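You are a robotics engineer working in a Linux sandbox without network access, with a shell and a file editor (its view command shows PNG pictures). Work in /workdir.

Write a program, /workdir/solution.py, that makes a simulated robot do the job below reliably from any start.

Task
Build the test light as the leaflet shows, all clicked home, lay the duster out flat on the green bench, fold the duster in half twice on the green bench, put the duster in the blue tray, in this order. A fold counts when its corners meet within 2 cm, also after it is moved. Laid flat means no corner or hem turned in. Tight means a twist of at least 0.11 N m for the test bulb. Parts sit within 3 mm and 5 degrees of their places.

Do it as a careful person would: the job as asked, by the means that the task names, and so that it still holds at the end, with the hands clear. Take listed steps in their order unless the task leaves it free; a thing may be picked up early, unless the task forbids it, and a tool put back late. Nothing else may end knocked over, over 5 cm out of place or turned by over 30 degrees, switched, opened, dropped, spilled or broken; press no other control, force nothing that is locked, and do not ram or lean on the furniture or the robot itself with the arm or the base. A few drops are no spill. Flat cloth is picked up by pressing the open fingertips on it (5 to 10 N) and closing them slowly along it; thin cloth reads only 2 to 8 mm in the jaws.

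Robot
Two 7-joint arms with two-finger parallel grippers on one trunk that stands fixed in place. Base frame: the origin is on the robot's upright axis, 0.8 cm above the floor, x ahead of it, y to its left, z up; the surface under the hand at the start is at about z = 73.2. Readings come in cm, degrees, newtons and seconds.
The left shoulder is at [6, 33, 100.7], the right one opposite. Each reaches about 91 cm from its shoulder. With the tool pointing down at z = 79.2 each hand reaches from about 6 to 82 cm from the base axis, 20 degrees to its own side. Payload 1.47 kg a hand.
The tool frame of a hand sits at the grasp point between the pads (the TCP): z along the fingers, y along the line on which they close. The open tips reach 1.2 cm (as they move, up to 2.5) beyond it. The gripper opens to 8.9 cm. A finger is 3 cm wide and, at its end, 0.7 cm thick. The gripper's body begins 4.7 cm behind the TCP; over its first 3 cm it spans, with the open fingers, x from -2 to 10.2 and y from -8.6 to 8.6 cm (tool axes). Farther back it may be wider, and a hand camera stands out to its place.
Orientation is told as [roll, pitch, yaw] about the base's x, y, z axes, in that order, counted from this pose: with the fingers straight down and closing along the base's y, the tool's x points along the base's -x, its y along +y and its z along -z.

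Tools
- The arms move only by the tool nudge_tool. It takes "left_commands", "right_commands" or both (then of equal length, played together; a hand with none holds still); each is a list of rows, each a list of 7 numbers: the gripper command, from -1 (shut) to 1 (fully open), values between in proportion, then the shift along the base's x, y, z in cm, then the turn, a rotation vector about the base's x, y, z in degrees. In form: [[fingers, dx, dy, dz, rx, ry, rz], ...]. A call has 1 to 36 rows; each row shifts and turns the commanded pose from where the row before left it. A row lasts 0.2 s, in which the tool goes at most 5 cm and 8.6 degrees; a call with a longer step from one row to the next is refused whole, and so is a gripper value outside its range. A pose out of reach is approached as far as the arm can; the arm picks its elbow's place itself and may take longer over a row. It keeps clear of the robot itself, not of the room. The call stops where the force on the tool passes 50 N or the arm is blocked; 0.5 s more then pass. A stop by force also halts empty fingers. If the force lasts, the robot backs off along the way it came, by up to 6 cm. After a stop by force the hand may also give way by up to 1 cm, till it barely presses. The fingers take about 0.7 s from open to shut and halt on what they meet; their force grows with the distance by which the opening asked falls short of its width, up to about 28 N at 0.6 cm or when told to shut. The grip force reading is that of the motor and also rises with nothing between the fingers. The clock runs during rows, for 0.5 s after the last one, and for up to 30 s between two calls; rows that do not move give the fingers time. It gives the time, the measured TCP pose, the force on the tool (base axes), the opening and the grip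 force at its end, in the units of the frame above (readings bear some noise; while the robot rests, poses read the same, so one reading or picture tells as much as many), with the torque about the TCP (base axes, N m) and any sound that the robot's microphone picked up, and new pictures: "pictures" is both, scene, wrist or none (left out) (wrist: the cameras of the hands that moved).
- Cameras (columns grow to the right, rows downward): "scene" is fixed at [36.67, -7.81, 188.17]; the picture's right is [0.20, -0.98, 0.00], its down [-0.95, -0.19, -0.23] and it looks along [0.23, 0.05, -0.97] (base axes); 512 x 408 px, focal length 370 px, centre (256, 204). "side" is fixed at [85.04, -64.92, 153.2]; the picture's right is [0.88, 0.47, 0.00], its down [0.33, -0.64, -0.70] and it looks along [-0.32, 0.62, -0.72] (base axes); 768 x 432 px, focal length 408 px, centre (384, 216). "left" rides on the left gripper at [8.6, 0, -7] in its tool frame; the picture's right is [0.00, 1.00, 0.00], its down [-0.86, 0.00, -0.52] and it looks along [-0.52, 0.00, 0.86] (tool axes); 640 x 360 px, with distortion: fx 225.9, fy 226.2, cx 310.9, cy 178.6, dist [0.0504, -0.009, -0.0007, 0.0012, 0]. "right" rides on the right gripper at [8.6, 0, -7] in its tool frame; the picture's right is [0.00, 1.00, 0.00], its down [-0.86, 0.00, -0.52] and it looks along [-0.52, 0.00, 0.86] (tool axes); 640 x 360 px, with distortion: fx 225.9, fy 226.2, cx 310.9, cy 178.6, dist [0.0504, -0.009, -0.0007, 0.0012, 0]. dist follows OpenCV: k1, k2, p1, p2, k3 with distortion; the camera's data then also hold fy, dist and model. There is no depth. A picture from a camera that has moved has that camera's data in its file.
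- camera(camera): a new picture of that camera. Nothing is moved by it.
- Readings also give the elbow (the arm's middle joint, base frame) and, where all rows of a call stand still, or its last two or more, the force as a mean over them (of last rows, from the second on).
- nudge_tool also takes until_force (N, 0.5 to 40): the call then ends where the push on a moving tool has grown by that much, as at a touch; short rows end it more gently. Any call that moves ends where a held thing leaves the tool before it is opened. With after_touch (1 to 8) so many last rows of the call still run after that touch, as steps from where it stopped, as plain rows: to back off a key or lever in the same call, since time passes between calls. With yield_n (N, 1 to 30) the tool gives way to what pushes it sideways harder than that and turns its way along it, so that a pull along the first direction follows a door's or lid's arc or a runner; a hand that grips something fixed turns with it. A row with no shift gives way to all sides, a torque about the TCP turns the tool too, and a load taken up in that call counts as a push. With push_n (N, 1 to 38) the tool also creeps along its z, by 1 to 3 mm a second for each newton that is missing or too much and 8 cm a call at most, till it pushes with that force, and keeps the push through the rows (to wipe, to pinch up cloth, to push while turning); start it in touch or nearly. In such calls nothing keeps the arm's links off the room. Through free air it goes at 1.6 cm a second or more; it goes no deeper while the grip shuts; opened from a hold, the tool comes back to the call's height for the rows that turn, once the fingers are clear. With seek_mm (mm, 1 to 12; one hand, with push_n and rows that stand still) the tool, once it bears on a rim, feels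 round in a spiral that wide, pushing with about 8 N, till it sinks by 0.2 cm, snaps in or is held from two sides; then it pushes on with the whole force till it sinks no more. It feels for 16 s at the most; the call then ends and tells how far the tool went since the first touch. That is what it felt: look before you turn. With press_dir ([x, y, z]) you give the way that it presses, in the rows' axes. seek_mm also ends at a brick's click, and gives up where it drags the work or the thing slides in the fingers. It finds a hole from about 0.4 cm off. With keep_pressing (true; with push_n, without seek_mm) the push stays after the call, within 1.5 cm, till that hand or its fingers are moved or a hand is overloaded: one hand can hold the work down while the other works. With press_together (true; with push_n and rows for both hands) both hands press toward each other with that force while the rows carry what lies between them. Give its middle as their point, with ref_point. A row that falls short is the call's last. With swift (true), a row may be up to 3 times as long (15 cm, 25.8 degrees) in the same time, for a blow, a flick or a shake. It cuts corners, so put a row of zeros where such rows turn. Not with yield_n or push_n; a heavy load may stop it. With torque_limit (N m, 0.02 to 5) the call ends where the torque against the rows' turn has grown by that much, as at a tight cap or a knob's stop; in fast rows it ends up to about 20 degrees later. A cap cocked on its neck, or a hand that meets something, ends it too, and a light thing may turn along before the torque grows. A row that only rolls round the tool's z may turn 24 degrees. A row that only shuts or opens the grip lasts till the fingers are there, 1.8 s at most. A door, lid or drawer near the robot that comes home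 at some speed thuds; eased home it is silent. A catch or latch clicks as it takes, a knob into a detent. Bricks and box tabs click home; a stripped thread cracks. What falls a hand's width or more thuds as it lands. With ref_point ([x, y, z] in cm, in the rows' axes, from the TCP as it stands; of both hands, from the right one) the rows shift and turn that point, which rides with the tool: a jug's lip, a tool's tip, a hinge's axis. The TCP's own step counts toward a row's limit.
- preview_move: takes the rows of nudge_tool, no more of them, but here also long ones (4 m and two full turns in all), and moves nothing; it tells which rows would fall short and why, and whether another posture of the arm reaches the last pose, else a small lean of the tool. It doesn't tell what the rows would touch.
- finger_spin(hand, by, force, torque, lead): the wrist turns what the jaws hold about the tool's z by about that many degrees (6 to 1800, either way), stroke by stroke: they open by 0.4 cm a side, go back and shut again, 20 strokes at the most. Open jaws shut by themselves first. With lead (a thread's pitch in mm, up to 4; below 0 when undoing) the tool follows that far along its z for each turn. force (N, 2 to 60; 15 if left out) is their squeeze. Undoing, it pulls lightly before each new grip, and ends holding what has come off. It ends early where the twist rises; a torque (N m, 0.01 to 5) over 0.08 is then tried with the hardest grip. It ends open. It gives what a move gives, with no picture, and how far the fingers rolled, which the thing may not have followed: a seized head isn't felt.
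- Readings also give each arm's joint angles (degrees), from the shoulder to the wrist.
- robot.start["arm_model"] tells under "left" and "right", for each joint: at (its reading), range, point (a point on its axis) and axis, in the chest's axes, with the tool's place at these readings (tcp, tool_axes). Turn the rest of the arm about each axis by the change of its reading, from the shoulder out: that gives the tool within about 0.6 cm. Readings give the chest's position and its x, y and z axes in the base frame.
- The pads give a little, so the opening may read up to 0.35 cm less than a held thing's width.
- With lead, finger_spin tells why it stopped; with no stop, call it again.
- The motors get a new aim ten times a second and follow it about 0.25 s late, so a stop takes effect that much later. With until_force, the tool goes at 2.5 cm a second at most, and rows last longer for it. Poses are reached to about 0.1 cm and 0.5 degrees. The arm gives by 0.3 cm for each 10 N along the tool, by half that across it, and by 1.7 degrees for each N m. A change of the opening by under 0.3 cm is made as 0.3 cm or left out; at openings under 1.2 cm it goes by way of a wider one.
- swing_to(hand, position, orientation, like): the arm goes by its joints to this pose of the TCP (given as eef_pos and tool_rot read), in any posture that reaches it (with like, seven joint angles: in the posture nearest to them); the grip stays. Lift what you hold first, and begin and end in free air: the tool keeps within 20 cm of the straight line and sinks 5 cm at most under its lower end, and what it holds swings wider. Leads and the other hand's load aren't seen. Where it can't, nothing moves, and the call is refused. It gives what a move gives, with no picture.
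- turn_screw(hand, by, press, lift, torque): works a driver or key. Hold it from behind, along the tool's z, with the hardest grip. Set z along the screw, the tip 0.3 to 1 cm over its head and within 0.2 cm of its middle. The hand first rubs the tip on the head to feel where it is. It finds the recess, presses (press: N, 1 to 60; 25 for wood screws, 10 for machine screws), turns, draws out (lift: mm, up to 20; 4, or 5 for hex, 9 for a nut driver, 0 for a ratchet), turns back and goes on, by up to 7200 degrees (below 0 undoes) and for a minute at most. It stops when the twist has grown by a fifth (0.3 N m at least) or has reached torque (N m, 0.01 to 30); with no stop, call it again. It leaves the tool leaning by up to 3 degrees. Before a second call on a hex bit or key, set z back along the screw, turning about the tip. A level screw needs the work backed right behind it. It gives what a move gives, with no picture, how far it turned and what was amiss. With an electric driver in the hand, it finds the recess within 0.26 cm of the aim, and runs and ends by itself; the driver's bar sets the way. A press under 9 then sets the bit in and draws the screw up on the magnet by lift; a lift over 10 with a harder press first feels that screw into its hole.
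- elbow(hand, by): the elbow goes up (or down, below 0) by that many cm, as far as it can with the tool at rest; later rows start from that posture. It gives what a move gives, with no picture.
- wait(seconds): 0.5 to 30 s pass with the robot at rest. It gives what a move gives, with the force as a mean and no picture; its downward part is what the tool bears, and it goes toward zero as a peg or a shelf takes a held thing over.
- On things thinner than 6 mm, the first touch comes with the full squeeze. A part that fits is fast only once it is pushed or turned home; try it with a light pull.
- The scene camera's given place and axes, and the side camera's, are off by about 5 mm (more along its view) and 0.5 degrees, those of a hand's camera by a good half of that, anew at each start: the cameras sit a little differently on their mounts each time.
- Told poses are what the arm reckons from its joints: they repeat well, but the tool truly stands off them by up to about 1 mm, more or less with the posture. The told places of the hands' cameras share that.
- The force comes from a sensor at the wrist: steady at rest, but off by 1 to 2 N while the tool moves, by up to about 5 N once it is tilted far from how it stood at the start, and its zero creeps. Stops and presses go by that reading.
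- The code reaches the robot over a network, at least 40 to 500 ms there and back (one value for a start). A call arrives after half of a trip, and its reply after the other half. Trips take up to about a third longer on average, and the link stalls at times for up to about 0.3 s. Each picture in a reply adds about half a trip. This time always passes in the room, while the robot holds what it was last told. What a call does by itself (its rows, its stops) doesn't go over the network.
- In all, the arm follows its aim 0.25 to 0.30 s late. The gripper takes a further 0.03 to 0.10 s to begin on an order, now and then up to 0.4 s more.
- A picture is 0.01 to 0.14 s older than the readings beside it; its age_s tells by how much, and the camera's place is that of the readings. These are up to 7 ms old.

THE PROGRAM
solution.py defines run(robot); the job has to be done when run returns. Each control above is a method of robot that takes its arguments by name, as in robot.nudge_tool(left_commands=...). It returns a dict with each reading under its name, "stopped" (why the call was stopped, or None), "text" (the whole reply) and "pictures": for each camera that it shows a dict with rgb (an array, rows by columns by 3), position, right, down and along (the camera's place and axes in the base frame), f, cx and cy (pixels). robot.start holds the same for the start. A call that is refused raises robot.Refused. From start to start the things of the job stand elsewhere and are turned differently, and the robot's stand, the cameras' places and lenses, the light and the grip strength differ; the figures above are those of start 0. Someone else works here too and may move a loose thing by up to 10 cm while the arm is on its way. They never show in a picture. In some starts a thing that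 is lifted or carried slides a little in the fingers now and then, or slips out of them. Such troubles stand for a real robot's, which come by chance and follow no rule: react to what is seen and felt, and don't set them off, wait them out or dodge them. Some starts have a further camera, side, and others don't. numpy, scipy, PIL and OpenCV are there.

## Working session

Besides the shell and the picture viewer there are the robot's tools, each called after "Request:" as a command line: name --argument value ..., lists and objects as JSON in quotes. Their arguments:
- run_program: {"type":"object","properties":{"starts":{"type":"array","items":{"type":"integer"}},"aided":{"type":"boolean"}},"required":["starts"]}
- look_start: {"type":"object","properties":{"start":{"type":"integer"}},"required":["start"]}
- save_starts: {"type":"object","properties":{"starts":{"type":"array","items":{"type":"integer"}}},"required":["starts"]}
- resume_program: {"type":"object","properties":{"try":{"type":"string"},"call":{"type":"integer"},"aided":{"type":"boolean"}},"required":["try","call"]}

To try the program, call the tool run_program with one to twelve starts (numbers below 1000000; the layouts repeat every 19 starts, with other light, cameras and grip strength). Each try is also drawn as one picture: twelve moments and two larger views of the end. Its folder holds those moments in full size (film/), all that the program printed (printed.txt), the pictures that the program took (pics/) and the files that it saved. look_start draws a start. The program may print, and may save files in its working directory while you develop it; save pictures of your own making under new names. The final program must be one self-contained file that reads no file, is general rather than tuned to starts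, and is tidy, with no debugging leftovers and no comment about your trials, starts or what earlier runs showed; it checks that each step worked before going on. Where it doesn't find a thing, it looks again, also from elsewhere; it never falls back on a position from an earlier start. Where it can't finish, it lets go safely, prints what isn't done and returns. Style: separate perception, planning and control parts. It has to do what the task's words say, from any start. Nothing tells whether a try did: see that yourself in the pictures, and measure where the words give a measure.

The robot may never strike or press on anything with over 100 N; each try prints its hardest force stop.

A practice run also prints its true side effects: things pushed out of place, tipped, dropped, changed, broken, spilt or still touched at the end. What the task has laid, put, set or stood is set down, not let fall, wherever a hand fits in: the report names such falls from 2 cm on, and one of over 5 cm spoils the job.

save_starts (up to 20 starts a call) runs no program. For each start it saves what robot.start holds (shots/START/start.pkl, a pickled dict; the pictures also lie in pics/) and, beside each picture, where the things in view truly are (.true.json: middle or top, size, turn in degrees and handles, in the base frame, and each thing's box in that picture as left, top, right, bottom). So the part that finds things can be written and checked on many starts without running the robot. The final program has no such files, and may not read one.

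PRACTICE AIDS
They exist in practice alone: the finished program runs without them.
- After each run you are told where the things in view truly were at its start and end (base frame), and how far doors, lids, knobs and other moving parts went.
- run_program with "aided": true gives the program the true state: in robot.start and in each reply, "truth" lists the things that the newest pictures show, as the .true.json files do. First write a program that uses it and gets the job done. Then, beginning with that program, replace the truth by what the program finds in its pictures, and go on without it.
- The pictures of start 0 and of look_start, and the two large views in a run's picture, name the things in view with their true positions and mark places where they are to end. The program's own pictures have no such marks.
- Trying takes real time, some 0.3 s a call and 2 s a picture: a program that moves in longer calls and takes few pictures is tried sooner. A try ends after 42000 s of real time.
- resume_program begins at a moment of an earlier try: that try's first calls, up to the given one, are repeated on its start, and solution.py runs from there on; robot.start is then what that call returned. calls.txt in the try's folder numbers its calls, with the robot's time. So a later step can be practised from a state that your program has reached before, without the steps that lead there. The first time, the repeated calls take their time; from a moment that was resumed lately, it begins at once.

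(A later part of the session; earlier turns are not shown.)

Request:
resume_program --try "101_start10" --call 142 --aided true

```text
start 10: the program ran to its end; ended at 346 s after 31 calls; force stops 0; side effects: none; picture: runs/103_start10/film.png
truly, at the start (base frame, cm): skirt ring middle [42.9, -14.4, 73.9], turned -165.0 degrees; bulb holder middle [73.3, -5.7, 75.0], turned 55.0 degrees; test bulb middle [46.6, 0.5, 75.0], turned 160.0 degrees; switch module middle [69.5, -13.2, 74.2], turned 115.0 degrees; fuse bridge middle [62.4, 3.1, 73.7], turned 36.0 degrees; pilot neon middle [49.5, -9.0, 73.7], turned 156.0 degrees; probe terminal middle [60.5, -23.7, 73.7], turned 92.0 degrees; duster middle [54.9, 20.9, 74.7], its own corners [[49.1, 29.4, 73.1], [50.1, 19.6, 73.2], [55.7, 14.1, 75.4], [60.2, 25.5, 73.1]], 30% lying open; green bench top [65.2, -29.4, 73.0], turned -98.0 degrees; blue tray top [61.2, 45.5, 73.4], turned -98.0 degrees; solder reel middle [50.1, -39.3, 77.4], turned -98.0 degrees; folded beige shorts middle [46.5, -41.3, 75.4], turned -97.0 degrees; folded beige shorts middle [44.5, -42.5, 73.8], turned -100.0 degrees; leaflet middle [89.4, -8.0, 86.3], turned -93.0 degrees; red tape middle [42.4, -46.7, 77.2], turned -98.0 degrees; dish middle [67.5, -47.9, 74.1], turned -98.0 degrees
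truly, at the end (base frame, cm): skirt ring middle [42.9, -14.4, 73.9], turned -165.0 degrees; bulb holder middle [73.3, -5.7, 75.0], turned 55.0 degrees; test bulb middle [47.5, -0.3, 75.0], turned -90.0 degrees; switch module middle [69.5, -13.2, 74.2], turned 115.0 degrees; fuse bridge middle [63.0, 1.5, 73.7], turned 1.0 degrees; pilot neon middle [49.5, -9.0, 73.7], turned 156.0 degrees; probe terminal middle [60.5, -23.7, 73.7], turned 92.0 degrees; duster middle [49.3, 21.3, 73.5], its own corners [[43.7, 28.3, 73.1], [44.6, 28.6, 73.5], [43.2, 28.3, 73.2], [43.0, 27.7, 73.2]], 25% lying open; green bench top [65.2, -29.4, 73.0], turned -98.0 degrees; blue tray top [61.2, 45.5, 73.4], turned -98.0 degrees; red tape middle [42.4, -46.7, 77.2], turned -98.0 degrees; folded beige shorts middle [46.5, -41.3, 75.4], turned -97.0 degrees; solder reel middle [50.1, -39.3, 77.4], turned -98.0 degrees; folded beige shorts middle [44.5, -42.5, 73.8], turned -100.0 degrees; dish middle [67.5, -47.9, 74.1], turned -98.0 degrees; blue tray middle [61.2, 45.5, 74.4], turned -98.0 degrees
```

```bash
cd /workdir && ./cl.sh 103 | tail -7; python dev/shots.py 103
```

```text
 order 0 3 2 1
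 before #10 al 14.3 14.3 -13.0 -13.0 ac 6.1 6.0 6.2 5.9 z 0.2 0.1 0.1 0.3
 pinch0.43 0.47 #11 al 11.2 11.2 -10.2 -9.7 ac 6.3 6.2 6.3 5.9 z 0.2 0.1 0.1 0.3
 five #14 al 9.4 9.3 -9.0 -8.2 ac 6.5 6.4 6.6 6.6 z 0.2 0.1 0.1 0.2
 hang #15 al 2.3 1.3 0.7 -1.2 ac 5.9 5.4 5.7 6.1 z 3.9 3.4 3.6 4.9
 down0.43 0.47 #18 al -10.5 -11.2 -11.1 -9.7 ac 6.3 5.6 6.2 6.7 z 0.1 0.2 0.2 0.5
look 10 #27 f2 1.86 v9 1 a0.99 -10.6 29.1 13.6 13.7 13.7 13.4 -6.6 -5.9 -6.5 -6.9 -6.1 -6.8 -6.6 -5.3
```

View /workdir/m.png

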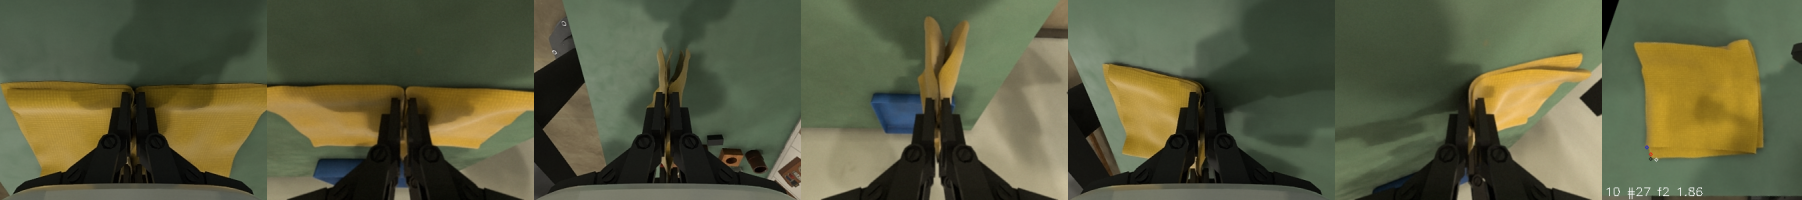

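```bash
cd /workdir
cat dev/fold0.py; sed -n '/^def gripper_boxes/,/^$/p' src/10_models.py; cat src/28_bench.py
```

```text
import sys; sys.path.insert(0,'dev'); from fake import *
def rect(c,a,b,yaw):
    P=grid(c-25,c+25,.125); return Outline(P,np.all(np.abs((P-c)@turn(UP*yaw)[:2,:2])<[a/2,b/2],-1),np.ones(P.shape[:2],bool))
def show(l): return 'NONE' if not l else '%d%s c%.1f'%(bearing(l.along),[int(180.5-tilt_of(p)) for p in l.stations[0]]+([int(azimuth_and_lean(p)[1]@l.along) for p in l.stations[5]] if len(l.hands)>1 else []),l.cost)
def setup(k):
    R=Fake(k); C=Workcell(Link(R)); F=true_frame(shot_truth(k))
    for h in C.hands: h.frame=F; h.is_calibrated=True; h.view=lambda:None
    S=C.scene=Scene.__new__(Scene); S.low=np.array([-23,-60.]); S.high=np.array([47,68.]); S.poses={p:TIGHT_BULB if p is BULB else p.seat for p in KIT}; S.tray=pose_of([-3,55.5,0])
    S.clutter=skin([slab(4.4,4.4,0,4)+[12.3,5.3,0],np.r_[box((24,-20,0),(34,26,7)),box((31,-20,7),(34,26,27))]],.9)
    return C,S
for k in map(int,sys.argv[1:]):
    C,S=setup(k)
    t=time.time(); c=folding_place(S,C.hands); out=[k,'%.0fs'%(time.time()-t),c]; sp=S.space()
    for yaw in (0,8,-8):
        d=rect(c,27.4,27.4,yaw); l1=plan_first_fold(S,sp,C.hands,d.corners()); out+=['|',show(l1)]
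        if not l1: continue
        d=rect(l1.hem.mean(0)-6.8*l1.along,13.6,27.4,yaw); out+=[int(d.middle[0])]; l2=plan_second_fold(S,C.left,d,[-l1.along]); out+=[show(l2)]
        if not l2: continue
        d=rect(l2.stations[-2,:,:2,3].mean(0)-6*l2.along,13.6,13.6,yaw); out+=[show(plan_stow(S,C.left,d,[-l1.along,l2.along]))]
    print(*out,flush=True)
def gripper_boxes(opening):
    """Low and high corners of boxes round one half of the gripper; the other half is mirrored in y."""
    tip, pad = tip_reach(opening), opening / 2
    return np.array([[(-PAD_HALF_WIDTH, pad, tip - 4), (PAD_HALF_WIDTH, pad + 0.68, tip)],
                     [(-0.9, pad, tip - 4), (0.9, pad + 1.25, tip - 0.85)],
                     [(-1.4, pad, tip - 5.2), (1.4, pad + 2.4, tip - 3.9)],
                     [(-1.3, 0.6 * pad, -8.5), (1.3, min(pad + 4.9, 8.6), tip - 5.2)],
                     [(-3.4, -1, -26), (3.4, 5.1, -4.3)],
                     [(-6, -1, -26), (5, 3.5, -7.4)],
                     [(5, -1, -12), (11.8, 1.9, -6)]])

def bench_extent(views):
    """Low and high corner of the part of the bench top that is seen round the board."""
    places = grid((-45, -60), (70, 110), 0.5)
    green = np.max([view.sample(view.colours["green"], at_height(places, 0)) for view in views], 0) > 0.5
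    patches, _ = ndimage.label(ndimage.binary_opening(green, iterations=2))
    top = patches == np.argmax(np.bincount(patches.ravel())[1:]) + 1
    xs, ys = places[top.sum(1) > 16, 0, 0], places[0, top.sum(0) > 16, 1]
    return np.array([xs[0], ys[0]]), np.array([xs[-1], ys[-1]])


def find_clutter(views, known, low, high, ground=("green",)):
    """Points on whatever stands on the bench besides the known pieces: all space through which no ground is seen."""
    places = grid(np.maximum(low + 1.5, -40), np.minimum(high - 1.5, (34, 90)), 0.6)
    heights = np.r_[np.arange(0.3, CLUTTER_HEIGHT, 0.7), np.arange(CLUTTER_HEIGHT + 1, LEAFLET_HEIGHT, 1.5)]
    layers = []
    for view in views:
        clear = view.outside(known, 3)
        layers.append(np.dstack([sum(view.colours[name] for name in ground), view.unhidden * (1 - clear), view.unhidden * clear]))
    solid = np.zeros(places.shape[:2] + heights.shape, bool)
    for level, height in enumerate(heights):
        seen = np.max([view.sample(layer, at_height(places, height)) for view, layer in zip(views, layers)], 0) > 0.5
        green, explained, unexplained = np.moveaxis(seen, -1, 0)
        below = solid[..., level - 1] if level else ndimage.binary_opening(~green & (unexplained | ~explained))
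        solid[..., level] = below & ~green
    tallest = np.minimum(CLUTTER_EDGE_HEIGHT + 0.3 * ndimage.distance_transform_edt(solid[..., 0]), CLUTTER_HEIGHT)
    solid &= heights < (tallest + LEAFLET_SLOPE * np.maximum(places[..., 0] - low[0] - BACK_ROW, 0))[..., None]
    sides, tops = (solid & ~ndimage.binary_erosion(solid, np.ones(shape)) for shape in ((3, 3, 1), (1, 1, 3)))
    tops[::2], tops[:, ::2], tops[..., 0] = False, False, False
    x, y, z = np.nonzero(sides | tops)
    return at_height(places[x, y], heights[z])


class Scene:
    """What is known of the bench: its extent, the parts' poses and everything else that stands on it."""

    def __init__(self, views):
        self.low, self.high = bench_extent(views)
        self.poses, self.fitted, self.tray = {}, [], None
        self.clutter = find_clutter(views, self.pieces(), self.low, self.high)

    def pieces(self):
        return [BOARD] + RIM_PIECES + [piece for part, pose in self.poses.items() for piece in part.at(pose)]

    def finder(self, part, views):
        others = [(other.colour, piece) for other, pose in self.poses.items() if other is not part for piece in other.at(pose)]
        alike = RIM_PIECES + [piece for colour, piece in others if colour == part.colour]
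        return Finder(part, views, alike, [piece for _, piece in others])

    def update(self, views, low, high):
        """Finds the loose parts within the rectangle anew, each at a place of its own, and then the clutter."""
        self.poses = {part: self.poses[part] for part in self.fitted}
        sightings = []
        for part in (part for part in KIT if part not in self.fitted):
            finder = self.finder(part, views)
            poses = finder.search(np.maximum(low, self.low + 1), high)[:3]
            sightings.append([(part, pose, finder.quality(pose) - 0.45) for pose in poses] + [None])

        def worth(choice):
            found = [sighting for sighting in choice if sighting]
            clash = any(length(a.middle(pose_a) - b.middle(pose_b)) < 0.4 * (a.size[:2].min() + b.size[:2].min())
                        for (a, pose_a, _), (b, pose_b, _) in itertools.combinations(found, 2))
            return -1 if clash else sum(excess * abs(excess) for _, _, excess in found)

        self.poses.update(sighting[:2] for sighting in max(itertools.product(*sightings), key=worth) if sighting)
        self.clutter = find_clutter(views, self.pieces(), self.low, self.high)

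    def update_tray(self, views):
        """Finds the tray, the front edge of the bench, and the clutter apart from the duster."""
        outline = Outline.find(views, "blue", TRAY_HEIGHT, (self.low[0], 0), self.high + 3)
        if not outline or abs(outline.area / TRAY_SIDE ** 2 - 1) > 0.2:
            raise Mishap("the tray isn't seen")
        self.low[0] = bench_extent(views)[0][0]
        middle = cv2.minAreaRect(outline.points.astype(np.float32))[0]
        self.tray = pose_of(at_height(middle, 0), turn(UP * outline.yaw))
        self.clutter = find_clutter(views, self.pieces() + [apply(self.tray, TRAY)], self.low, self.high, ("green", "yellow"))

    def space(self, without=(), board=True):
        things = [apply(pose, part.skin) for part, pose in self.poses.items() if part not in without]
        things += [] if self.tray is None else [apply(self.tray, TRAY_SKIN)]
        return Space(np.concatenate([self.clutter] + things + [BOARD_SKIN] * board), self.high[1] - 0.5)
```

```bash
cd /workdir && python dev/f2tab.py 074 078 079 08 091 093 094 095 096 097 2>&1 | sed "s/[][,'()]//g; s/  */ /g" | cut -c1-125
```

```text
074:1 2301 b 0.8 0.32 0.2 s-0.2 d 0.6 s0.9 | end 0.5 -0.7 1.1 -0.3 -0.3 -0.9 1.9 -0.9 -0. 3.28
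074:10 1230 b 1.3 0.23 1.1 s0.6 d 0.7 s0.5 | end 0.7 -0.5 1.2 -0.4 -0.3 -0.1 0.5 -0.3 -0.2 1.81
074:11 3210 b 0.8 0.41 0.6 s-0.3 d -0.5 s-0.4 | end -0.6 -0.6 0.1 2.3 -1.7 0.5 0.1 0.6 -1.2 4.40
074:14 1230 b 0.6 0.24 0.7 s-0.8 d 0.8 s-0.6 | end 0.8 -1.5 2.3 -0.2 -0.6 -1.1 0.5 0.1 0.3 4.06
074:17 1230 b 1.2 1.12 1.2 s-0.2 b 0.2 1.12 0.4 s0.0 b 2.6 0.88 2.8 s-0.7 b 0.4 0.32 0.7 s-0.4 d 1.2 s0.6 | end 1.1 -0.4 1.5 
074:26 1230 b 1.5 0.32 1.0 s0.4 d 0.4 s-0.3 | end 0.4 -0.7 1. -0.2 -0.2 -0.1 -0.3 0.2 0.1 1.71
074:29 1230 b 1.3 0.4 1.5 s-1.5 d 2.5 s-0.5 | end 2.5 0.4 2.1 -0.4 -2. -0.5 -0.2 1.8 -1.1 4.21
074:33 1230 b 0.9 0.34 -1.0 s-1.2 d -0.7 s-1.2 | end -0.6 -0.7 0. 0.3 0.2 -0.3 -1. 0.8 0.5 1.87
074:35 1230 b 1.2 0.23 1.6 s0.7 d 1.6 s0.7 | end 1.6 0.5 1.1 -0.1 -1.4 0.8 -0. -0.2 -0.5 2.55
078:10 2103 b 1.5 0.39 0.9 s-2.0 d 1.1 s-0.4 | end 1.1 0.8 0.3 0.1 -1.1 0.9 -1.2 -0.4 0.6 2.66
079:10 2103 b 1.4 0.27 0.8 s-1.9 d 0.8 s-1.3 | end 0.8 0.4 0.4 0.2 -1.1 -0.9 -0.3 0.8 0.5 2.49
080:10 2103 b 1.8 0.47 1.8 s-0.7 d 2.8 s1.8 | end 2.4 1. 1.3 -1.2 -1.2 2.9 -0.5 -3.7 1.4 6.86
082:10 2103 b 1.6 0.43 1.4 s-1.0 d 1.1 s-1.0 | end 1.1 0.5 0.5 0.2 -1.3 -0.7 -0.2 0.7 0.1 2.06
084:10 2103 b 2.2 0.62 1.9 s1.8 b 0.9 0.31 1.1 s0.9 d -0.3 s-0.4 | end -0.3 -0.4 0. 1. -0.8 0.1 -0.3 -0.4 0.7 2.65
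086:10 2103 b 1.5 1.09 1.9 s-0.0 b 0.8 0.35 2.0 s0.3 d 2.8 s0.6 | end 2.8 1.4 1.4 -1.2 -1.6 0.4 0.5 -1. 0. 3.09
087:10 0321 b 24.8 0.47 22.1 s1.4 t 11.0 s1.9 e -4.2 s2.4 o -3.6 s0.4 | end 1.2 0.6 0.5 -1.8 0.6 -0.1 -0. -0.6 0.8 13.9
088:10 0321 b 22.7 0.7 18.8 s3.1 t 8.8 s2.3 e 1.5 s1.2 o 0.5 s1.0 | end 2.6 1.3 1.3 -3.1 0.5 -0.5 -0.4 0.3 0.7 5.46
091:10 1230 b 0.7 0.23 0.9 s-0.5 d 0.6 s5.5 | end -1.2 -1.7 0.6 0.2 1. -3.2 -2.2 2. 3.3 7.12
091:11 3210 b -2.3 0.3 -1.2 s6.7 d -3.2 s0.7 | end 0.4 0.9 -0.5 -0.8 0.5 2. -0.8 -0.4 -0.7 8.40
091:14 1230 b -0.2 0.31 -0.5 s-1.5 d 1.0 s-2.1 | end 1.1 -0.7 1.8 -0.7 -0.5 0.2 1.9 -1. -1.1 3.75
091:17 2103 b 0.1 0.41 -0.6 s-0.5 d -2.5 s-3.3 | end -3.1 -1.7 -1.4 2.9 0.3 -1.5 -1.4 2.3 0.4 5.97
091:20 2301 b 0.5 0.25 0.4 s-1.0 d 1.4 s-3.8 | end 1.7 -0.8 2.5 -1. -0.7 1.1 2.5 -2. -1.6 5.81
091:26 1230 b 0.7 0.36 0.2 s-0.1 d -2.0 s-0.7 | end -2.2 -4.1 2. 1.4 0.9 4.6 -4.2 -2.5 2.2 10.7
091:29 1230 b 0.1 0.29 0.3 s0.8 d -0.3 s0.9 | end -0.5 -1.2 0.7 0.7 -0.2 -0.6 -0.3 0.9 0.1 2.46
091:30 3210 b 0.2 0.35 0.7 s1.5 d -0.3 s3.7 | end 0.0 -0.4 0.3 0.1 -0.2 2.9 0.9 -1.9 -2.1 5.09
091:33 1230 b -0.4 0.27 -0.4 s-1.6 d -0.1 s-0.4 | end 0.0 -0.2 0.2 0.2 -0.2 0.8 -0.3 -0. -0.3 1.36
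091:36 1230 b 0.4 0.36 0.9 s-0.8 d 0.5 s-0.0 | end 0.4 -0.8 1.1 -0.2 -0.2 -0.3 0.3 0.4 -0.3 2.02
096:10 1230 b 20.6 0.35 20.7 s2.4 h 12.2 s5.0 d 0.3 s0.9 o -0.1 s0.5 | end 4.5 -1.1 5.6 -3.9 -0.5 -3.4 4.2 1.1 -2. 11.0
```

```bash
cd /workdir && cat >> dev/mid.py <<'E'
def plan_fin(scene,space,hands,K,w=4.4):
    along,left=unit((K[1]-K[0]).sum(0)),unit((K[:,0]-K[:,1]).sum(0))
    spots=[K[0,0]+1.6*along-(w/2-0.5)*left, K[0,1]+(w/2-0.5)*along+0.7*left]; edge=(scene.low[0]+1-K[0,:,0].mean()-1.7)/along[0]; st=[]
    for hand,spot,att,lean,ex in zip(hands,spots,([(bearing(along),0*left,0),(bearing(-along),0*left,0)],[(bearing(-left),19*left,0)]),(-5*left,5*along),(1.2,0)):
        runs,heights=np.transpose([(0,PRESS_HEIGHT),(1,11+ex),(1,26+ex),(edge-3.5,26+ex),(edge-3.5,9+ex),(edge+3,6+ex),(edge+12+ex/2,8+ex),(edge+18,11+ex),(edge+6,2.3),(edge+6,0.8),(edge+10,6)])
        tips=at_height(spot+np.outer(runs,along),heights)
        poses,e=cloth_poses(space,hand,tips,att,w,np.outer([1]+[0]*10,lean))
        if poses is None: log('noplan',hand.side); return None
        st.append(poses)
    return Lay(hands,np.stack(st,1),along,w,0)
def fold_fin(f,d,lay):
    team=f.pinch(d,lay,8,(0.1,1.3)); S=lay.stations; team.move(*S[1:3],step=2.5); rel(f,'hang%s'%[h.opening for h in team.hands]); SHOT[0](f,'hang')
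    team.move(*S[3:8],step=2.2); rel(f,'apex%s'%[h.opening for h in team.hands]); SHOT[0](f,'apex')
    C=corners(f.hand.frame); low=C[np.argsort(C[:,2])[:2],:2].mean(0); left=heading(bearing(lay.along)+90)
    over,down,clear=pose_of(at_height(low+1.6*lay.along-2.2*left-S[9,0,:2,3],0))@S[8:]
    team.move(over,down,step=1.5); rel(f,'down'); f.folds.append(lay.along); f.last_seen=low+7*lay.along-7*left
    team.fingers(1.3,2.5,4,5.5); team.move(raised(down,5),step=1.5); rel(f,'open')
E
cat > dev/v.py <<'E'
def exp(robot):
    f=begin(robot,'101_start10/c12'); d=_l(f); SHOT[0]=hshot
    lay=plan_fin(f.scene,f.scene.space(),f.cell.hands,d.corners()); fold_fin(f,d,lay); _l(f)
E
./b.sh; grep -n "F1\[2\]" src/55_fold.py; grep " lay " runs/100*/log.txt; python - <<'E'
import sys; sys.path.insert(0,'/workdir/dev'); from lib import *
print(attitude(90,(5,0))[:,2])
E
```

```text
95:                                            np.outer([F1[2]] + [0] * 9, along))
  30  lay [1. 0.] [(92, 5), (-87, 20)] c0.1
[ 0.09  0.   -1.  ]
```

Request:
resume_program --try "101_start10" --call 142 --aided true

```text
start 10: the program ran to its end; ended at 349 s after 31 calls; force stops 0; side effects: none; picture: runs/104_start10/film.png
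truly, at the start (base frame, cm): skirt ring middle [42.9, -14.4, 73.9], turned -165.0 degrees; bulb holder middle [73.3, -5.7, 75.0], turned 55.0 degrees; test bulb middle [46.6, 0.5, 75.0], turned 160.0 degrees; switch module middle [69.5, -13.2, 74.2], turned 115.0 degrees; fuse bridge middle [62.4, 3.1, 73.7], turned 36.0 degrees; pilot neon middle [49.5, -9.0, 73.7], turned 156.0 degrees; probe terminal middle [60.5, -23.7, 73.7], turned 92.0 degrees; duster middle [54.9, 20.9, 74.7], its own corners [[49.1, 29.4, 73.1], [50.1, 19.6, 73.2], [55.7, 14.1, 75.4], [60.2, 25.5, 73.1]], 30% lying open; green bench top [65.2, -29.4, 73.0], turned -98.0 degrees; blue tray top [61.2, 45.5, 73.4], turned -98.0 degrees; solder reel middle [50.1, -39.3, 77.4], turned -98.0 degrees; folded beige shorts middle [46.5, -41.3, 75.4], turned -97.0 degrees; folded beige shorts middle [44.5, -42.5, 73.8], turned -100.0 degrees; leaflet middle [89.4, -8.0, 86.3], turned -93.0 degrees; red tape middle [42.4, -46.7, 77.2], turned -98.0 degrees; dish middle [67.5, -47.9, 74.1], turned -98.0 degrees
truly, at the end (base frame, cm): skirt ring middle [42.9, -14.4, 73.9], turned -165.0 degrees; bulb holder middle [73.3, -5.7, 75.0], turned 55.0 degrees; test bulb middle [47.5, -0.3, 75.0], turned -90.0 degrees; switch module middle [69.5, -13.2, 74.2], turned 115.0 degrees; fuse bridge middle [63.0, 1.5, 73.7], turned 1.0 degrees; pilot neon middle [49.5, -9.0, 73.7], turned 156.0 degrees; probe terminal middle [60.5, -23.7, 73.7], turned 92.0 degrees; duster middle [50.2, 26.5, 73.6], its own corners [[47.3, 36.0, 74.0], [46.8, 34.2, 73.8], [46.7, 32.9, 73.5], [43.9, 33.1, 73.3]], 29% lying open; green bench top [65.2, -29.4, 73.0], turned -98.0 degrees; blue tray top [61.2, 45.5, 73.4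], turned -98.0 degrees; red tape middle [42.4, -46.7, 77.2], turned -98.0 degrees; folded beige shorts middle [46.5, -41.3, 75.4], turned -97.0 degrees; solder reel middle [50.1, -39.3, 77.4], turned -98.0 degrees; folded beige shorts middle [44.5, -42.5, 73.8], turned -100.0 degrees; blue tray middle [61.2, 45.5, 74.4], turned -98.0 degrees; dish middle [67.5, -47.9, 74.1], turned -98.0 degrees
```

```bash
cd /workdir; ls runs | tail -2; ./cl.sh 104 | tail -9; python dev/shots.py 104
```

```text
103_start10
104_start10
 lay 1. 0.1 3 5 -85 20 c0.0
 order 0 3 2 1
 before #10 al 25.7 25.7 -1.6 -1.6 ac 6.1 6.0 6.3 6.0 z 0.2 0.1 0.1 0.3
 pinch0.74 0.43 #11 al 25.3 25.3 -1.2 -1.4 ac 5.4 5.3 4.5 4.4 z 0.2 0.1 0.5 0.7
 hang0.47 0.23 #14 al -0.7 -0.7 -1.6 -1.9 ac 10.3 9.8 4.4 4.5 z 5.6 3.4 27.0 27.2
 apex0.43 0.23 #17 al -9.8 -12.9 -1.2 -1.5 ac 14.3 11.3 4.4 4.3 z 1.1 0.3 12.4 12.6
 down #20 al -0.4 -3.6 -1.2 -1.5 ac 8.0 4.7 4.4 4.4 z 1.0 0.3 1.1 1.4
 open #22 al -0.7 -3.9 -1.1 -1.1 ac 8.1 4.9 4.9 6.2 z 1.0 0.3 0.5 0.8
look 10 #27 f2 4.52 v9 0 a1.12 -10.7 34.8 14.2 2.4 13.3 13.7 -7.2 -3.2 -4.2 -5.4 -6.1 -8.1 -5.4 -5.9
```

View /workdir/m.png

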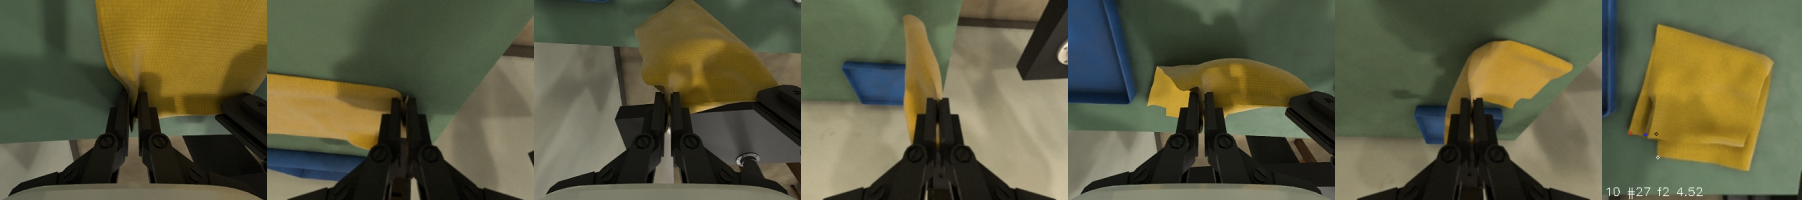

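```bash
cd /workdir && cp -r src /tmp/src_104 && python - <<'E'
import sys; sys.path.insert(0,'dev')
from ed import *
sub('55','''def cloth_poses(space, hand, tips, attitudes, opening, leans=0.0, margin=0.5):''','''def cloth_poses(space, hand, tips, attitudes, opening, leans=0.0, margin=0.5, ease=None):''')
sub('55','''    Off the surface, the hand leans further where that eases its reach.
''','''    Off the surface, the hand leans further where that eases its reach: along `ease`, or else along its arm.
''')
sub('55','''    leans = leans + easings[:, None, None] * heading(hand.outward(tips)) * (tips[:, 2:] > 1.5)
''','''    ease = heading(hand.outward(tips)) if ease is None else ease
    leans = leans + easings[:, None, None] * ease * (tips[:, 2:] > 1.5)
''')
block('55','def plan_second_fold','def plan_stow','''def plan_second_fold(scene, space, hands, corners):
    """Both hands lift the strip by its middle, hang its halves over the bench's front edge and draw them back on. Or None."""
    along, left = unit((corners[1] - corners[0]).sum(0)), unit((corners[:, 0] - corners[:, 1]).sum(0))
    line, lays = corners.mean(0) - F2[1] * along, []
    to_edge = (scene.front - line[:, 0].mean()) / along[0]
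    for leans, back in itertools.product(((0, 19), (-6, 25), (8, 11), (16, 3)), (24, 12, 0)):
        runs, heights, backs = np.transpose([(-to_edge, PRESS_HEIGHT, 0), (-to_edge, 15, 0), (-3.5, 15, 0), (-3.5, 7, 0),
                                             (2, 4.5, 0), (11, 3, back / 2), (15.5, 1.2, back), (19, 6, back / 2)])
        stations, cost = [], abs(leans[0]) / 5 + (24 - back) / 8
        for hand, inward, end, inset, lean in zip(hands, (-left, left), line, (F2[0], 0.7), leans):
            if cost < min((lay.cost for lay in lays), default=np.inf):
                tips = at_height(end + inset * inward + np.outer(to_edge + runs, along), heights)
                poses, effort = cloth_poses(space, hand, tips, [(bearing(-inward), inward * lean, 0)], F2[3],
                                            np.outer(backs, -along), ease=along)
                stations, cost = stations + [poses], cost + effort
        if cost < min((lay.cost for lay in lays), default=np.inf):
            lays.append(Lay(hands, np.stack(stations, 1), along, F2[3], cost))
    return easiest(lays)


''')
sub('55',"[1.2, 0.15, 8]","[1.6, 0.55, 8, 6.6]")
E
tail -1 src/55_fold.py; cat dev/ed.py; grep -h "folder #" runs/091*/log.txt runs/098*/log.txt| cut -c6-90 | awk '{print $(NF-3),$(NF-4),$(NF-5)}' | tr '\n' ';'
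cat > dev/fold0.py <<'E'
import sys; sys.path.insert(0,'dev'); from fake import *
def rect(c,a,b,yaw):
    P=grid(c-25,c+25,.125); return Outline(P,np.all(np.abs((P-c)@turn(UP*yaw)[:2,:2])<[a/2,b/2],-1),np.ones(P.shape[:2],bool))
def setup(k):
    R=Fake(k); C=Workcell(Link(R)); F=true_frame(shot_truth(k))
    for h in C.hands: h.frame=F; h.is_calibrated=True; h.view=lambda:None
    S=C.scene=Scene.__new__(Scene); S.low=np.array([-22.5,-60.]); S.front=-21.5; S.high=np.array([47,68.]); S.poses={p:TIGHT_BULB if p is BULB else p.seat for p in KIT}; S.tray=pose_of([-3,55,0])
    S.clutter=skin([slab(4.4,4.4,0,4)+[12.3,5.3,0],np.r_[box((24,-20,0),(34,26,7)),box((31,-20,7),(34,26,27))]],.9)
    return C,S
SQ4=np.array([[(-1,1),(-1,-1)],[(1,1),(1,-1)]])
if __name__=='__main__':
  for k in map(int,sys.argv[1:]):
    C,S=setup(k); sp=S.space(); out=[]; t=time.time()
    for y in (20,24,28,32):
        l=plan_second_fold(S,sp,C.hands,SQ4*(13.7,6.8)+(-7,y))
        out.append('   ---    ' if not l else '%3d %2d %4.1f'%(round(-azimuth_and_lean(l.stations[0,0])[1][1]),round(-azimuth_and_lean(l.stations[-2,0])[1][0]),l.cost))
    print('%2d'%k,' | '.join(out),'%.0fs'%(time.time()-t),flush=True)
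E
./build.sh; (python dev/fold0.py 0 1 2 3 4 5 6 7 8 > /tmp/a.txt & python dev/fold0.py 9 10 11 12 13 14 15 16 17 18 > /tmp/b.txt; wait); cat /tmp/a.txt /tmp/b.txt
```

```text
def sub(f,a,b,n=1):
    f='/workdir/src/'+f if not '/' in f else f
    import glob; f=glob.glob(f+'*')[0]
    s=open(f).read(); assert s.count(a)>=1,(f,a); open(f,'w').write(s.replace(a,b) if n==0 else s.replace(a,b,n))
def block(f,start,end,new):
    """replace from the line holding `start` up to (not including) the text `end` (None: end of file)"""
    import glob; f=glob.glob('/workdir/src/'+f+'*')[0]
    s=open(f).read(); i=s.index(start); j=len(s) if end is None else s.index(end,i+len(start)); open(f,'w').write(s[:i]+new+s[j:])
] -60. [-22.5;-60. [-22.5 54.44];-60. [-22.5 55.06];-60. [-22.5 54.44];-60. [-22.5 ];-60. [-22.5 54.56];-60. [-22.5 54.44];-60. [-22.5 54.44];] -60. [-22.5;] -60. [-22.5;-60. [-22.5 54.5];-60. [-22.5 54.25];-60. [-22.5 54.56];-60. [-22.5 55.06];] -60. [-22.5;-60. [-22.5 54.44];-60. [-22.5 ];-60. [-22.5 54.44];-60. [-22.5 54.44];-60. [-22.5 54.44];] -60. [-22.5;] -60. [-22.5;-60. [-22.5 54.56];-60. [-22.5 54.19]; 0   8  0  6.9 |  16  0  7.2 |   0 12  3.0 |   0 12  2.6 1s
 1    ---     |    ---     |    ---     |    ---     1s
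 2   8  0  9.6 |  16  0 10.3 |   0 24  5.4 |   0 24  3.7 1s
 3   8  0  5.2 |   8  0  6.8 |  -6  0  5.5 |    ---     1s
 4   8  0  7.6 |  16  0  8.5 |   8 24  3.9 |   0 24  2.3 1s
 5   8  0 11.1 |  16  0 12.4 |   0 24  6.9 |   0 24  5.3 1s
 6   8  0  8.2 |  16  0  9.1 |   8 24  4.6 |   0 24  3.1 1s
 7    ---     |    ---     |    ---     |    ---     0s
 8   8  0  8.9 |  16  0  9.6 |   8 24  4.9 |   0 24  3.4 1s
 9   8  0  7.3 |  16  0  7.9 |   0 12  2.9 |   0 12  3.2 1s
10   8  0  7.1 |  16  0  7.7 |   8 24  3.1 |   0 24  1.4 1s
11   8  0  7.3 |  16  0  8.3 |   0 12  3.4 |   0 24  1.6 1s
12    ---     |    ---     |    ---     |    ---     0s
13   8  0  8.4 |  16  0  8.8 |   0 12  4.8 |   0  0  5.8 1s
14  16  0  7.3 |  16  0  7.4 |   8 24  2.9 |   0 24  1.4 1s
15   8  0  6.7 |  16  0  6.9 |   0 12  2.6 |   0 12  2.6 1s
16    ---     |    ---     |   8  0 12.0 |   0  0 10.7 1s
17   8  0  6.6 |  16  0  7.1 |   0 12  2.8 |   0 24  1.7 1s
18   8  0  6.4 |  16  0  6.7 |   8 24  2.2 |   0 24  0.6 1s
```

```bash
cd /workdir && cat > /tmp/t.py <<'E'
import sys; sys.path.insert(0,'dev'); from fold0 import *
for k in (1,7,12,16):
    C,S=setup(k); sp=S.space(); print(k,[h.shoulder[:2].round() for h in C.hands])
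    for h,az,ln,ys in ((C.left,90,0,(15,22,28,34,40)),(C.right,-90,19,(4,11,17,23,29))):
        for y in ys:
            o=[]
            for x,z in ((-25,15),(-25,7),(-19,4),(-12,1),(-7,1)):
                P=np.array([tips_at((x,y,z),attitude(az,(p,ln))) for p in (0,-10,10,-20,20,-30,30,-40)]); c=sp.strain(h,P); i=np.argmax(c<9)
                o.append('%3d/%.1f'%((0,-10,10,-20,20,-30,30,-40)[i],c[i]))
            print('  ',h.side[0],y,*o)
E
python /tmp/t.py; cat src/40_arm.py
```

```text
1 [array([-41.,  14.]), array([-46., -52.])]
   l 15 -20/1.0 -30/1.1 -20/1.0   0/1.8   0/0.6
   l 22 -10/1.7 -30/0.9 -20/0.8   0/1.5   0/0.5
   l 28 -10/1.2 -20/1.4 -10/1.3   0/1.0   0/0.2
   l 34   0/1.2 -10/1.5   0/1.5   0/0.4   0/0.0
   l 40   0/0.4   0/1.1   0/0.6   0/0.1   0/0.0
   r 4   0/0.1   0/0.0   0/0.0   0/0.0   0/0.0
   r 11   0/0.3   0/0.1   0/0.0   0/0.0   0/0.0
   r 17   0/0.5   0/0.4   0/0.1   0/0.0   0/1.3
   r 23   0/1.2   0/0.8   0/1.4  20/2.8   0/inf
   r 29   0/inf   0/inf   0/inf   0/inf   0/inf
7 [array([-37.,  51.]), array([-49., -14.])]
   l 15 -20/0.0   0/1.1   0/0.3   0/0.0   0/0.0
   l 22 -40/0.0 -20/0.2   0/0.6   0/0.1   0/0.0
   l 28 -40/0.0 -30/0.3 -10/0.9   0/0.7   0/0.2
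   l 34   0/inf -40/0.3 -20/0.9   0/1.6   0/0.6
   l 40   0/inf -40/0.8 -20/1.5 -10/1.2   0/1.1
   r 4   0/1.5 -10/1.1   0/0.9   0/0.0   0/0.0
   r 11   0/0.9   0/1.5   0/0.4   0/0.0   0/0.0
   r 17   0/0.4   0/0.6   0/0.1   0/0.0   0/0.0
   r 23   0/0.0   0/0.1   0/0.0   0/0.0   0/0.0
   r 29   0/0.0   0/0.0   0/0.0   0/0.0   0/0.0
12 [array([-38.,  51.]), array([-51., -14.])]
   l 15 -20/0.0   0/0.8   0/0.2   0/0.0   0/0.0
   l 22 -30/0.0 -20/0.1   0/0.4   0/0.0   0/0.0
   l 28 -40/0.0 -30/0.2 -10/0.7   0/0.5   0/0.1
   l 34 -40/0.0 -30/0.7 -20/0.6   0/1.2   0/0.4
   l 40 -40/0.2 -40/0.5 -20/1.1 -10/0.8   0/0.8
   r 4   0/1.2 -10/0.8   0/0.6   0/0.0   0/0.0
   r 11   0/0.7   0/1.1   0/0.2   0/0.0   0/0.0
   r 17   0/0.2   0/0.4   0/0.0   0/0.0   0/0.0
   r 23   0/0.0   0/0.0   0/0.0   0/0.0   0/0.0
   r 29   0/0.0   0/0.0   0/0.0   0/0.0   0/0.0
16 [array([-39.,  31.]), array([-53., -33.])]
   l 15 -10/1.1 -20/1.3 -10/1.3   0/1.0   0/0.3
   l 22 -10/1.8 -30/1.1 -20/1.0   0/1.8   0/0.7
   l 28 -20/1.2 -30/1.4 -20/1.3 -10/0.9   0/0.9
   l 34 -20/1.2 -30/1.4 -20/1.3 -10/0.9   0/0.9
   l 40 -10/1.9 -30/1.1 -20/1.0   0/1.9   0/0.7
   r 4   0/0.0   0/0.0   0/0.0   0/0.0   0/0.0
   r 11   0/0.0   0/0.0   0/0.0   0/0.0   0/0.0
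   r 17   0/0.0   0/0.0   0/0.0   0/0.0   0/0.0
   r 23   0/0.0   0/0.0   0/0.0   0/0.0   0/0.0
   r 29   0/0.0   0/0.0   0/0.0   0/0.0   0/0.7
# ======================================================================================
# Planning
# ======================================================================================


class Arm:
    """Kinematics of one arm in the base frame, for many postures at once."""

    def __init__(self, start, side):
        model, chest = start["arm_model"][side], np.array(start["chest position"])
        self.zero = np.array(model["at"])
        self.low, self.high = np.array(model["range"]).T
        self.points, self.axes = np.array(model["point"]) + chest, unit(model["axis"])
        self.tool = pose_of(np.array(model["tcp"]) + chest, turn(turn_vector(np.array(model["tool_axes"]).T)))
        self.shoulder = self.points[0]

    def chain(self, joints):
        """Tool poses, joint places and joint axes for postures of shape (n, 7)."""
        motion = np.broadcast_to(np.eye(4), (len(joints), 4, 4))
        places, axes = [], []
        for point, axis, angle in zip(self.points, self.axes, (joints - self.zero).T):
            places.append(motion[:, :3, :3] @ point + motion[:, :3, 3])
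            axes.append(motion[:, :3, :3] @ axis)
            rotation = turn(angle[:, None] * axis)
            motion = motion @ pose_of(point - rotation @ point, rotation)
        return motion @ self.tool, np.stack(places, 1), np.stack(axes, 1)

    def refine(self, joints, poses, rounds, ease=np.ones(7)):
        """Moves the postures toward the tool poses, and tells which get there with room to spare."""
        for _ in range(rounds):
            tool, places, axes = self.chain(joints)
            twist = np.radians(turn_vector(poses[:, :3, :3] @ np.swapaxes(tool[:, :3, :3], 1, 2)))
            error = np.concatenate([(poses[:, :3, 3] - tool[:, :3, 3]) / 30, twist], 1)
            rates = np.concatenate([np.cross(axes, tool[:, None, :3, 3] - places) / 30, axes], 2) * ease[:, None]
            normal = rates @ np.swapaxes(rates, 1, 2) + 1e-3 * np.eye(7)
            step = ease * np.degrees(np.linalg.solve(normal, rates @ error[..., None])[..., 0])
            joints = joints + step * np.minimum(1, 20 / (np.abs(step).max(1, keepdims=True) + 1e-9))
        inside = np.all((joints > self.low + 3) & (joints < self.high - 3), 1)
        return joints, inside & (length(error) < 2e-3) & (joints[:, 3] > 24) & (joints[:, 3] < 168)

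    def solve(self, poses):
        """Elbow-up postures for tool poses (n, 4, 4), and which of them are reached."""
        joints = np.tile([0.0, 15, 0, 105, 0, 60, 0], (len(poses), 1))
        wrist = poses[:, :3, 3] - 24 * poses[:, :3, 2]
        joints[:, 0] = bearing(wrist - self.shoulder) * np.sign(self.axes[0, 2])
        tool, _, axes = self.chain(joints)
        roll = np.swapaxes(tool[:, :3, :3], 1, 2) @ poses[:, :3, :3]
        sense = np.sign(np.sum(axes[:, 6] * tool[:, :3, 2], 1))
        joints[:, 6] = sense * np.degrees(np.arctan2(roll[:, 1, 0] - roll[:, 0, 1], roll[:, 0, 0] + roll[:, 1, 1]))
        return self.refine(joints, poses, 16, np.array([1, 1, 0.5, 1, 1, 1, 1]))

    def follow(self, joints, poses):
        """The postures that the arm passes from `joints` along the poses, or None if it can't follow them."""
        postures = [np.array([joints], float)]
        for pose in poses:
            posture, reached = self.refine(postures[-1], pose[None], 4)
            if not reached[0]:
                return None
            postures.append(posture)
        return np.concatenate(postures)
```

```bash
cd /workdir && python - <<'E'
import sys; sys.path.insert(0,'dev')
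from ed import *
block('55','    best, lowest, easings = None','def pinch_attitudes','''    best, lowest, easings = None, np.inf, np.array([0, 8, -8, 16, -16, 26, -26, 38, -38])
    ease = heading(hand.outward(tips)) if ease is None else ease
    leans = leans + easings[:, None, None] * ease * (tips[:, 2:] > 1)
    for azimuth, lean, cost in sorted(attitudes, key=lambda offer: offer[2]):
        if cost >= lowest:
            break
        rotations = np.array([[attitude(azimuth, lean + more) for more in row] for row in leans])
        to_middle = UP * np.abs(rotations[..., 2, :1]) + at_height(lean / max(length(lean), 12), 0)
        poses, chosen = tips_at(tips + PAD_HALF_WIDTH * to_middle, rotations, opening), []
        costs = space.strain(hand, poses.reshape(-1, 4, 4)).reshape(poses.shape[:2]) / 2 + np.abs(easings)[:, None] / 24
        for station in range(len(tips)) if cost + costs.min(0).sum() < lowest else ():
            choice, effort = space.cheapest(poses[:, station, None], costs[:, station], opening, margin, 1.2, lowest - cost)
            if choice is None:
                break
            chosen, cost = chosen + [poses[choice, station]], cost + effort
        if len(chosen) == len(tips):
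            best, lowest = np.array(chosen), cost
    return best, lowest


''')
block('45','    def best(self','    def passable','''    def cheapest(self, options, costs, opening, margin, roomy, lowest):
        """Index and cost of the cheapest option (a list of poses) that is clear of everything; a narrow gap costs more."""
        choice = None
        for index in np.argsort(costs):
            if costs[index] < lowest:
                gap = self.clearance(options[index], opening).min()
                cost = costs[index] + 3 * max(roomy - gap, 0)
                if gap >= margin and cost < lowest:
                    choice, lowest = index, cost
        return choice, lowest

    def best(self, hand, options, costs, opening, margin, roomy=1.0, lowest=np.inf):
        """Index and cost of the cheapest option that the hand reaches clear of everything."""
        options, costs = np.asarray(options), np.asarray(costs, float)
        order, choice = np.argsort(costs), None
        for first in range(0, len(order), 40):
            batch = order[first:first + 40]
            batch = batch[costs[batch] < lowest]
            if not len(batch):
                break
            strains = self.strain(hand, options[batch].reshape(-1, 4, 4)).reshape(len(batch), -1).max(1)
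            index, lowest = self.cheapest(options[batch], costs[batch] + strains, opening, margin, roomy, lowest)
            choice = choice if index is None else batch[index]
        return choice, lowest

''')
block('55','def plan_second_fold','def plan_stow','''def plan_second_fold(scene, space, hands, corners):
    """Both hands lift the strip by its middle, hang its halves over the bench's front edge and draw them back on. Or None."""
    along, left = unit((corners[1] - corners[0]).sum(0)), unit((corners[:, 0] - corners[:, 1]).sum(0))
    line, best = corners.mean(0) - F2[1] * along, None
    start = (line[:, 0].mean() - scene.front) / along[0]
    runs, heights, backs = np.transpose([(start, PRESS_HEIGHT, 0), (start - 4, 14, 0), (2, 14, 0), (-3, 13, 0), (-3, 7, 10),
                                         (2, 4.5, 10), (11, 3, 15), (15.5, 1.2, 24), (19, 6, 12)])
    for leans in ((0, 19), (11, 13), (20, 2), (-6, 25)):
        stations, cost = [], abs(leans[0]) / 5
        for hand, inward, end, inset, lean in zip(hands, (-left, left), line, (F2[0], 1.6), leans):
            if cost < (best.cost if best else np.inf):
                tips = end + (inset - 0.9 * min(lean / 12, 1)) * inward + np.outer(runs - start, along)
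                poses, effort = cloth_poses(space, hand, at_height(tips, heights), [(bearing(-inward), inward * lean, 0)],
                                            F2[3], np.outer(backs, -along), ease=along)
                stations, cost = stations + [poses], cost + effort
        if cost < (best.cost if best else np.inf):
            best = Lay(hands, np.stack(stations, 1), along, F2[3], cost)
    return best


def strip_place(scene, hands):
    """Where, square to the front edge, the strip is easiest to fold, even if it lies a little to one side."""
    space, ys = scene.space(), np.arange(17, scene.tray[1, 3] - TRAY_SIDE / 2 - 9, 1.5)
    places = np.stack([np.full_like(ys, scene.front + DUSTER_SIDE / 2 + 1.2), ys], 1)
    lays = [plan_second_fold(scene, space, hands, SQUARE * (1, 0.5) + place) for place in places]
    costs = np.convolve([lay.cost if lay else 40 for lay in lays], (1, 2, 1), "valid")
    return places[1 + np.argmin(costs)]


def plan_turn(space, hand, middle, lengthwise, way, angle):
    """Poses that press on the strip's middle, and slide it along the way while they turn it by the angle on its first leg."""
    tips = at_height([middle, middle, *way, way[-1]], [7] + [PRESS_HEIGHT] * (len(way) + 1) + [7])
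    turns = np.clip(np.arange(len(tips)) - 2, 0, 1) * angle
    offers = [(azimuth, lean) for azimuth in bearing(lengthwise) + np.arange(0, 360, 30) for lean in (0, 12, 24)]
    options, costs = [], []
    for azimuth, lean in offers:
        rolls = wrap(azimuth + turns - hand.outward(tips))
        if np.abs(np.diff(rolls)).max() < abs(angle) + 45:
            options.append(tips_at(tips, np.array([attitude(azimuth + more) for more in turns]), TURN_OPENING))
            costs.append(abs(heading(azimuth) @ lengthwise))
    choice, _ = space.best(hand, options, costs, TURN_OPENING, 0.5)
    if choice is None:
        raise Mishap("there is no room to turn it")
    return options[choice]


''')
sub('55','''    offers = [(azimuth, lean) for azimuth in bearing(lengthwise) + np.arange(0, 360, 30) for lean in (0, 12, 24)]
''','')
sub('55',"    for azimuth, lean in offers:\n","    for azimuth in bearing(lengthwise) + np.arange(0, 360, 30):\n")
sub('55',"space, square = scene.space(), np.array([[(-1, 1), (-1, -1)], [(1, 1), (1, -1)]]) * DUSTER_SIDE / 2","space = scene.space()")
sub('55',"hands, square @ turn","hands, SQUARE @ turn")
sub('55',"[1.6, 0.55, 8, 6.6]","[2.0, 0.55, 8, 6.6]")
sub('10',"TUG_OPENING, NIP_WIDTH, PLEAT_WIDTH = 1.5, 2.8, 6.5","SQUARE = np.array([[(-1, 1), (-1, -1)], [(1, 1), (1, -1)]]) * DUSTER_SIDE / 2\nTUG_OPENING, TURN_OPENING, PLEAT_WIDTH = 1.5, 7.5, 6.5")
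sub('28',"    def pieces(self):",'''    @property
    def front(self):
        """The front edge of the bench top; the green front below it makes the bench look a little deeper."""
        return self.low[0] + 1

    def pieces(self):''')
E
sed -i 's/S.front=-21.5; //' dev/fold0.py; python - <<'E'
s=open('/workdir/dev/fold0.py').read()
s=s[:s.index("if __name__")]+'''if __name__=='__main__':
  for k in map(int,sys.argv[1:]):
    C,S=setup(k); sp=S.space(); out=[]; t=time.time(); p=strip_place(S,C.hands); out.append('%.1f %.0fs'%(p[1],time.time()-t))
    for dy,yaw in ((0,0),(1,3),(-1,-3)):
        l=plan_second_fold(S,sp,C.hands,(SQUARE*(1,.5))@turn(UP*yaw)[:2,:2]+p+(0,dy))
        out.append('   ---    ' if not l else '%3d %s %4.1f'%(round(-azimuth_and_lean(l.stations[0,0])[1][1]),[round(-azimuth_and_lean(q)[1][0]) for q in l.stations[-2]],l.cost))
    c=folding_place(S,C.hands); l1=plan_first_fold(S,sp,C.hands,SQUARE+c)
    if l1:
        m=l1.hem.mean(0)+6.8*l1.along; out.append('%s %d c%.1f x%.0f'%(c.round(),l1.along[0],l1.cost,m[0]))
        try: plan_turn(sp,C.left,m,heading(90),[(p[0],27),(p[0],27),p],wrap(-90-bearing(l1.along))); out.append('ok')
        except Mishap: out.append('NOTURN')
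    print('%2d'%k,' | '.join(out),'%.0fs'%(time.time()-t),flush=True)
'''
open('/workdir/dev/fold0.py','w').write(s)
E
cat > f0.sh <<'E'
./build.sh; (python dev/fold0.py 0 1 2 3 4 5 6 7 8 > /tmp/a.txt & python dev/fold0.py 9 10 11 12 13 14 15 16 17 18 > /tmp/b.txt; wait); cat /tmp/a.txt /tmp/b.txt
E
chmod +x f0.sh; ./f0.sh
```

```text
 0 29.0 1s |   0 [24, 16]  0.9 |   0 [24, 15]  0.8 |   0 [24, 9]  1.6 | [-2. 27.] 1 c0.2 x-2 | ok 3s
 1 20.0 1s |   0 [24, -2]  8.9 |   0 [24, -3]  8.6 |   0 [24, -13] 10.1 | [-2. 27.] 1 c7.7 x-8 | ok 14s
 2 30.5 2s |   0 [24, 24]  3.2 |   0 [24, 23]  3.3 |   0 [24, 25]  3.2 | [-2. 27.] 1 c0.6 x-2 | ok 3s
 3 21.5 1s |   0 [16, -2]  3.7 |   0 [16, 7]  3.5 |   0 [16, -1]  4.4 | [-2. 27.] 1 c2.7 x-8 | ok 12s
 4 30.5 1s |   0 [24, 24]  1.7 |   0 [24, 23]  1.7 |   0 [24, 25]  1.6 | [-2. 27.] 1 c0.3 x-2 | ok 2s
 5 30.5 2s |   0 [24, 24]  5.2 |   0 [24, 23]  5.4 |   0 [24, 25]  5.1 | [-2. 27.] -1 c0.1 x-1 | ok 3s
 6 29.0 1s |   0 [24, 24]  2.4 |   0 [24, 23]  2.5 |   0 [24, 9]  3.3 | [-2. 27.] 1 c0.6 x-2 | ok 2s
 7 21.5 1s |   0 [24, -2]  7.2 |   0 [24, 7]  7.1 |   0 [24, -1]  7.8 | [-2. 27.] -1 c0.9 x-1 | ok 4s
 8 30.5 1s |   0 [24, 24]  3.1 |   0 [24, 23]  3.0 |   0 [24, 25]  3.1 | [-2. 27.] 1 c0.7 x-2 | ok 3s
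 9 29.0 1s |   0 [24, 16]  1.1 |   0 [24, 15]  1.5 |   0 [24, 9]  1.5 | [-2. 27.] 1 c0.4 x-2 | ok 4s
10 30.5 1s |   0 [24, 24]  0.7 |   0 [24, 23]  0.7 |   0 [24, 25]  0.7 | [-2. 27.] 1 c0.0 x-2 | ok 3s
11 30.5 1s |   0 [24, 24]  0.8 |   0 [24, 23]  1.1 |   0 [24, 25]  0.8 | [-2. 27.] 1 c0.0 x-2 | ok 2s
12 29.0 1s |   0 [24, 24]  6.1 |   0 [24, 23]  6.2 |   0 [24, 9]  7.0 | [-2. 27.] -1 c0.8 x-1 | ok 5s
13 29.0 1s |   0 [24, 8]  3.2 |   0 [24, 7]  3.2 |   0 [24, 9]  3.6 | [-2. 27.] 1 c1.2 x-5 | ok 6s
14 30.5 1s |   0 [24, 24]  1.1 |   0 [24, 23]  1.1 |   0 [24, 25]  1.1 | [-2. 27.] 1 c0.0 x-2 | ok 2s
15 29.0 1s |   0 [24, 16]  0.9 |   0 [24, 15]  0.9 |   0 [24, 9]  1.5 | [-2. 27.] 1 c0.3 x-2 | ok 4s
16 27.5 2s |   0 [24, 8]  7.8 |   0 [24, 7]  7.6 |   0 [24, -1]  8.7 | [ 2. 27.] 1 c4.2 x-2 | ok 14s
17 29.0 1s |   0 [24, 24]  0.4 |   0 [24, 23]  0.4 |   0 [24, 9]  1.3 | [-2. 27.] 1 c0.0 x-2 | ok 3s
18 30.5 1s |   0 [24, 24]  0.2 |   0 [24, 23]  0.2 |   0 [24, 25]  0.2 | [-2. 27.] 1 c0.0 x-2 | ok 2s
```

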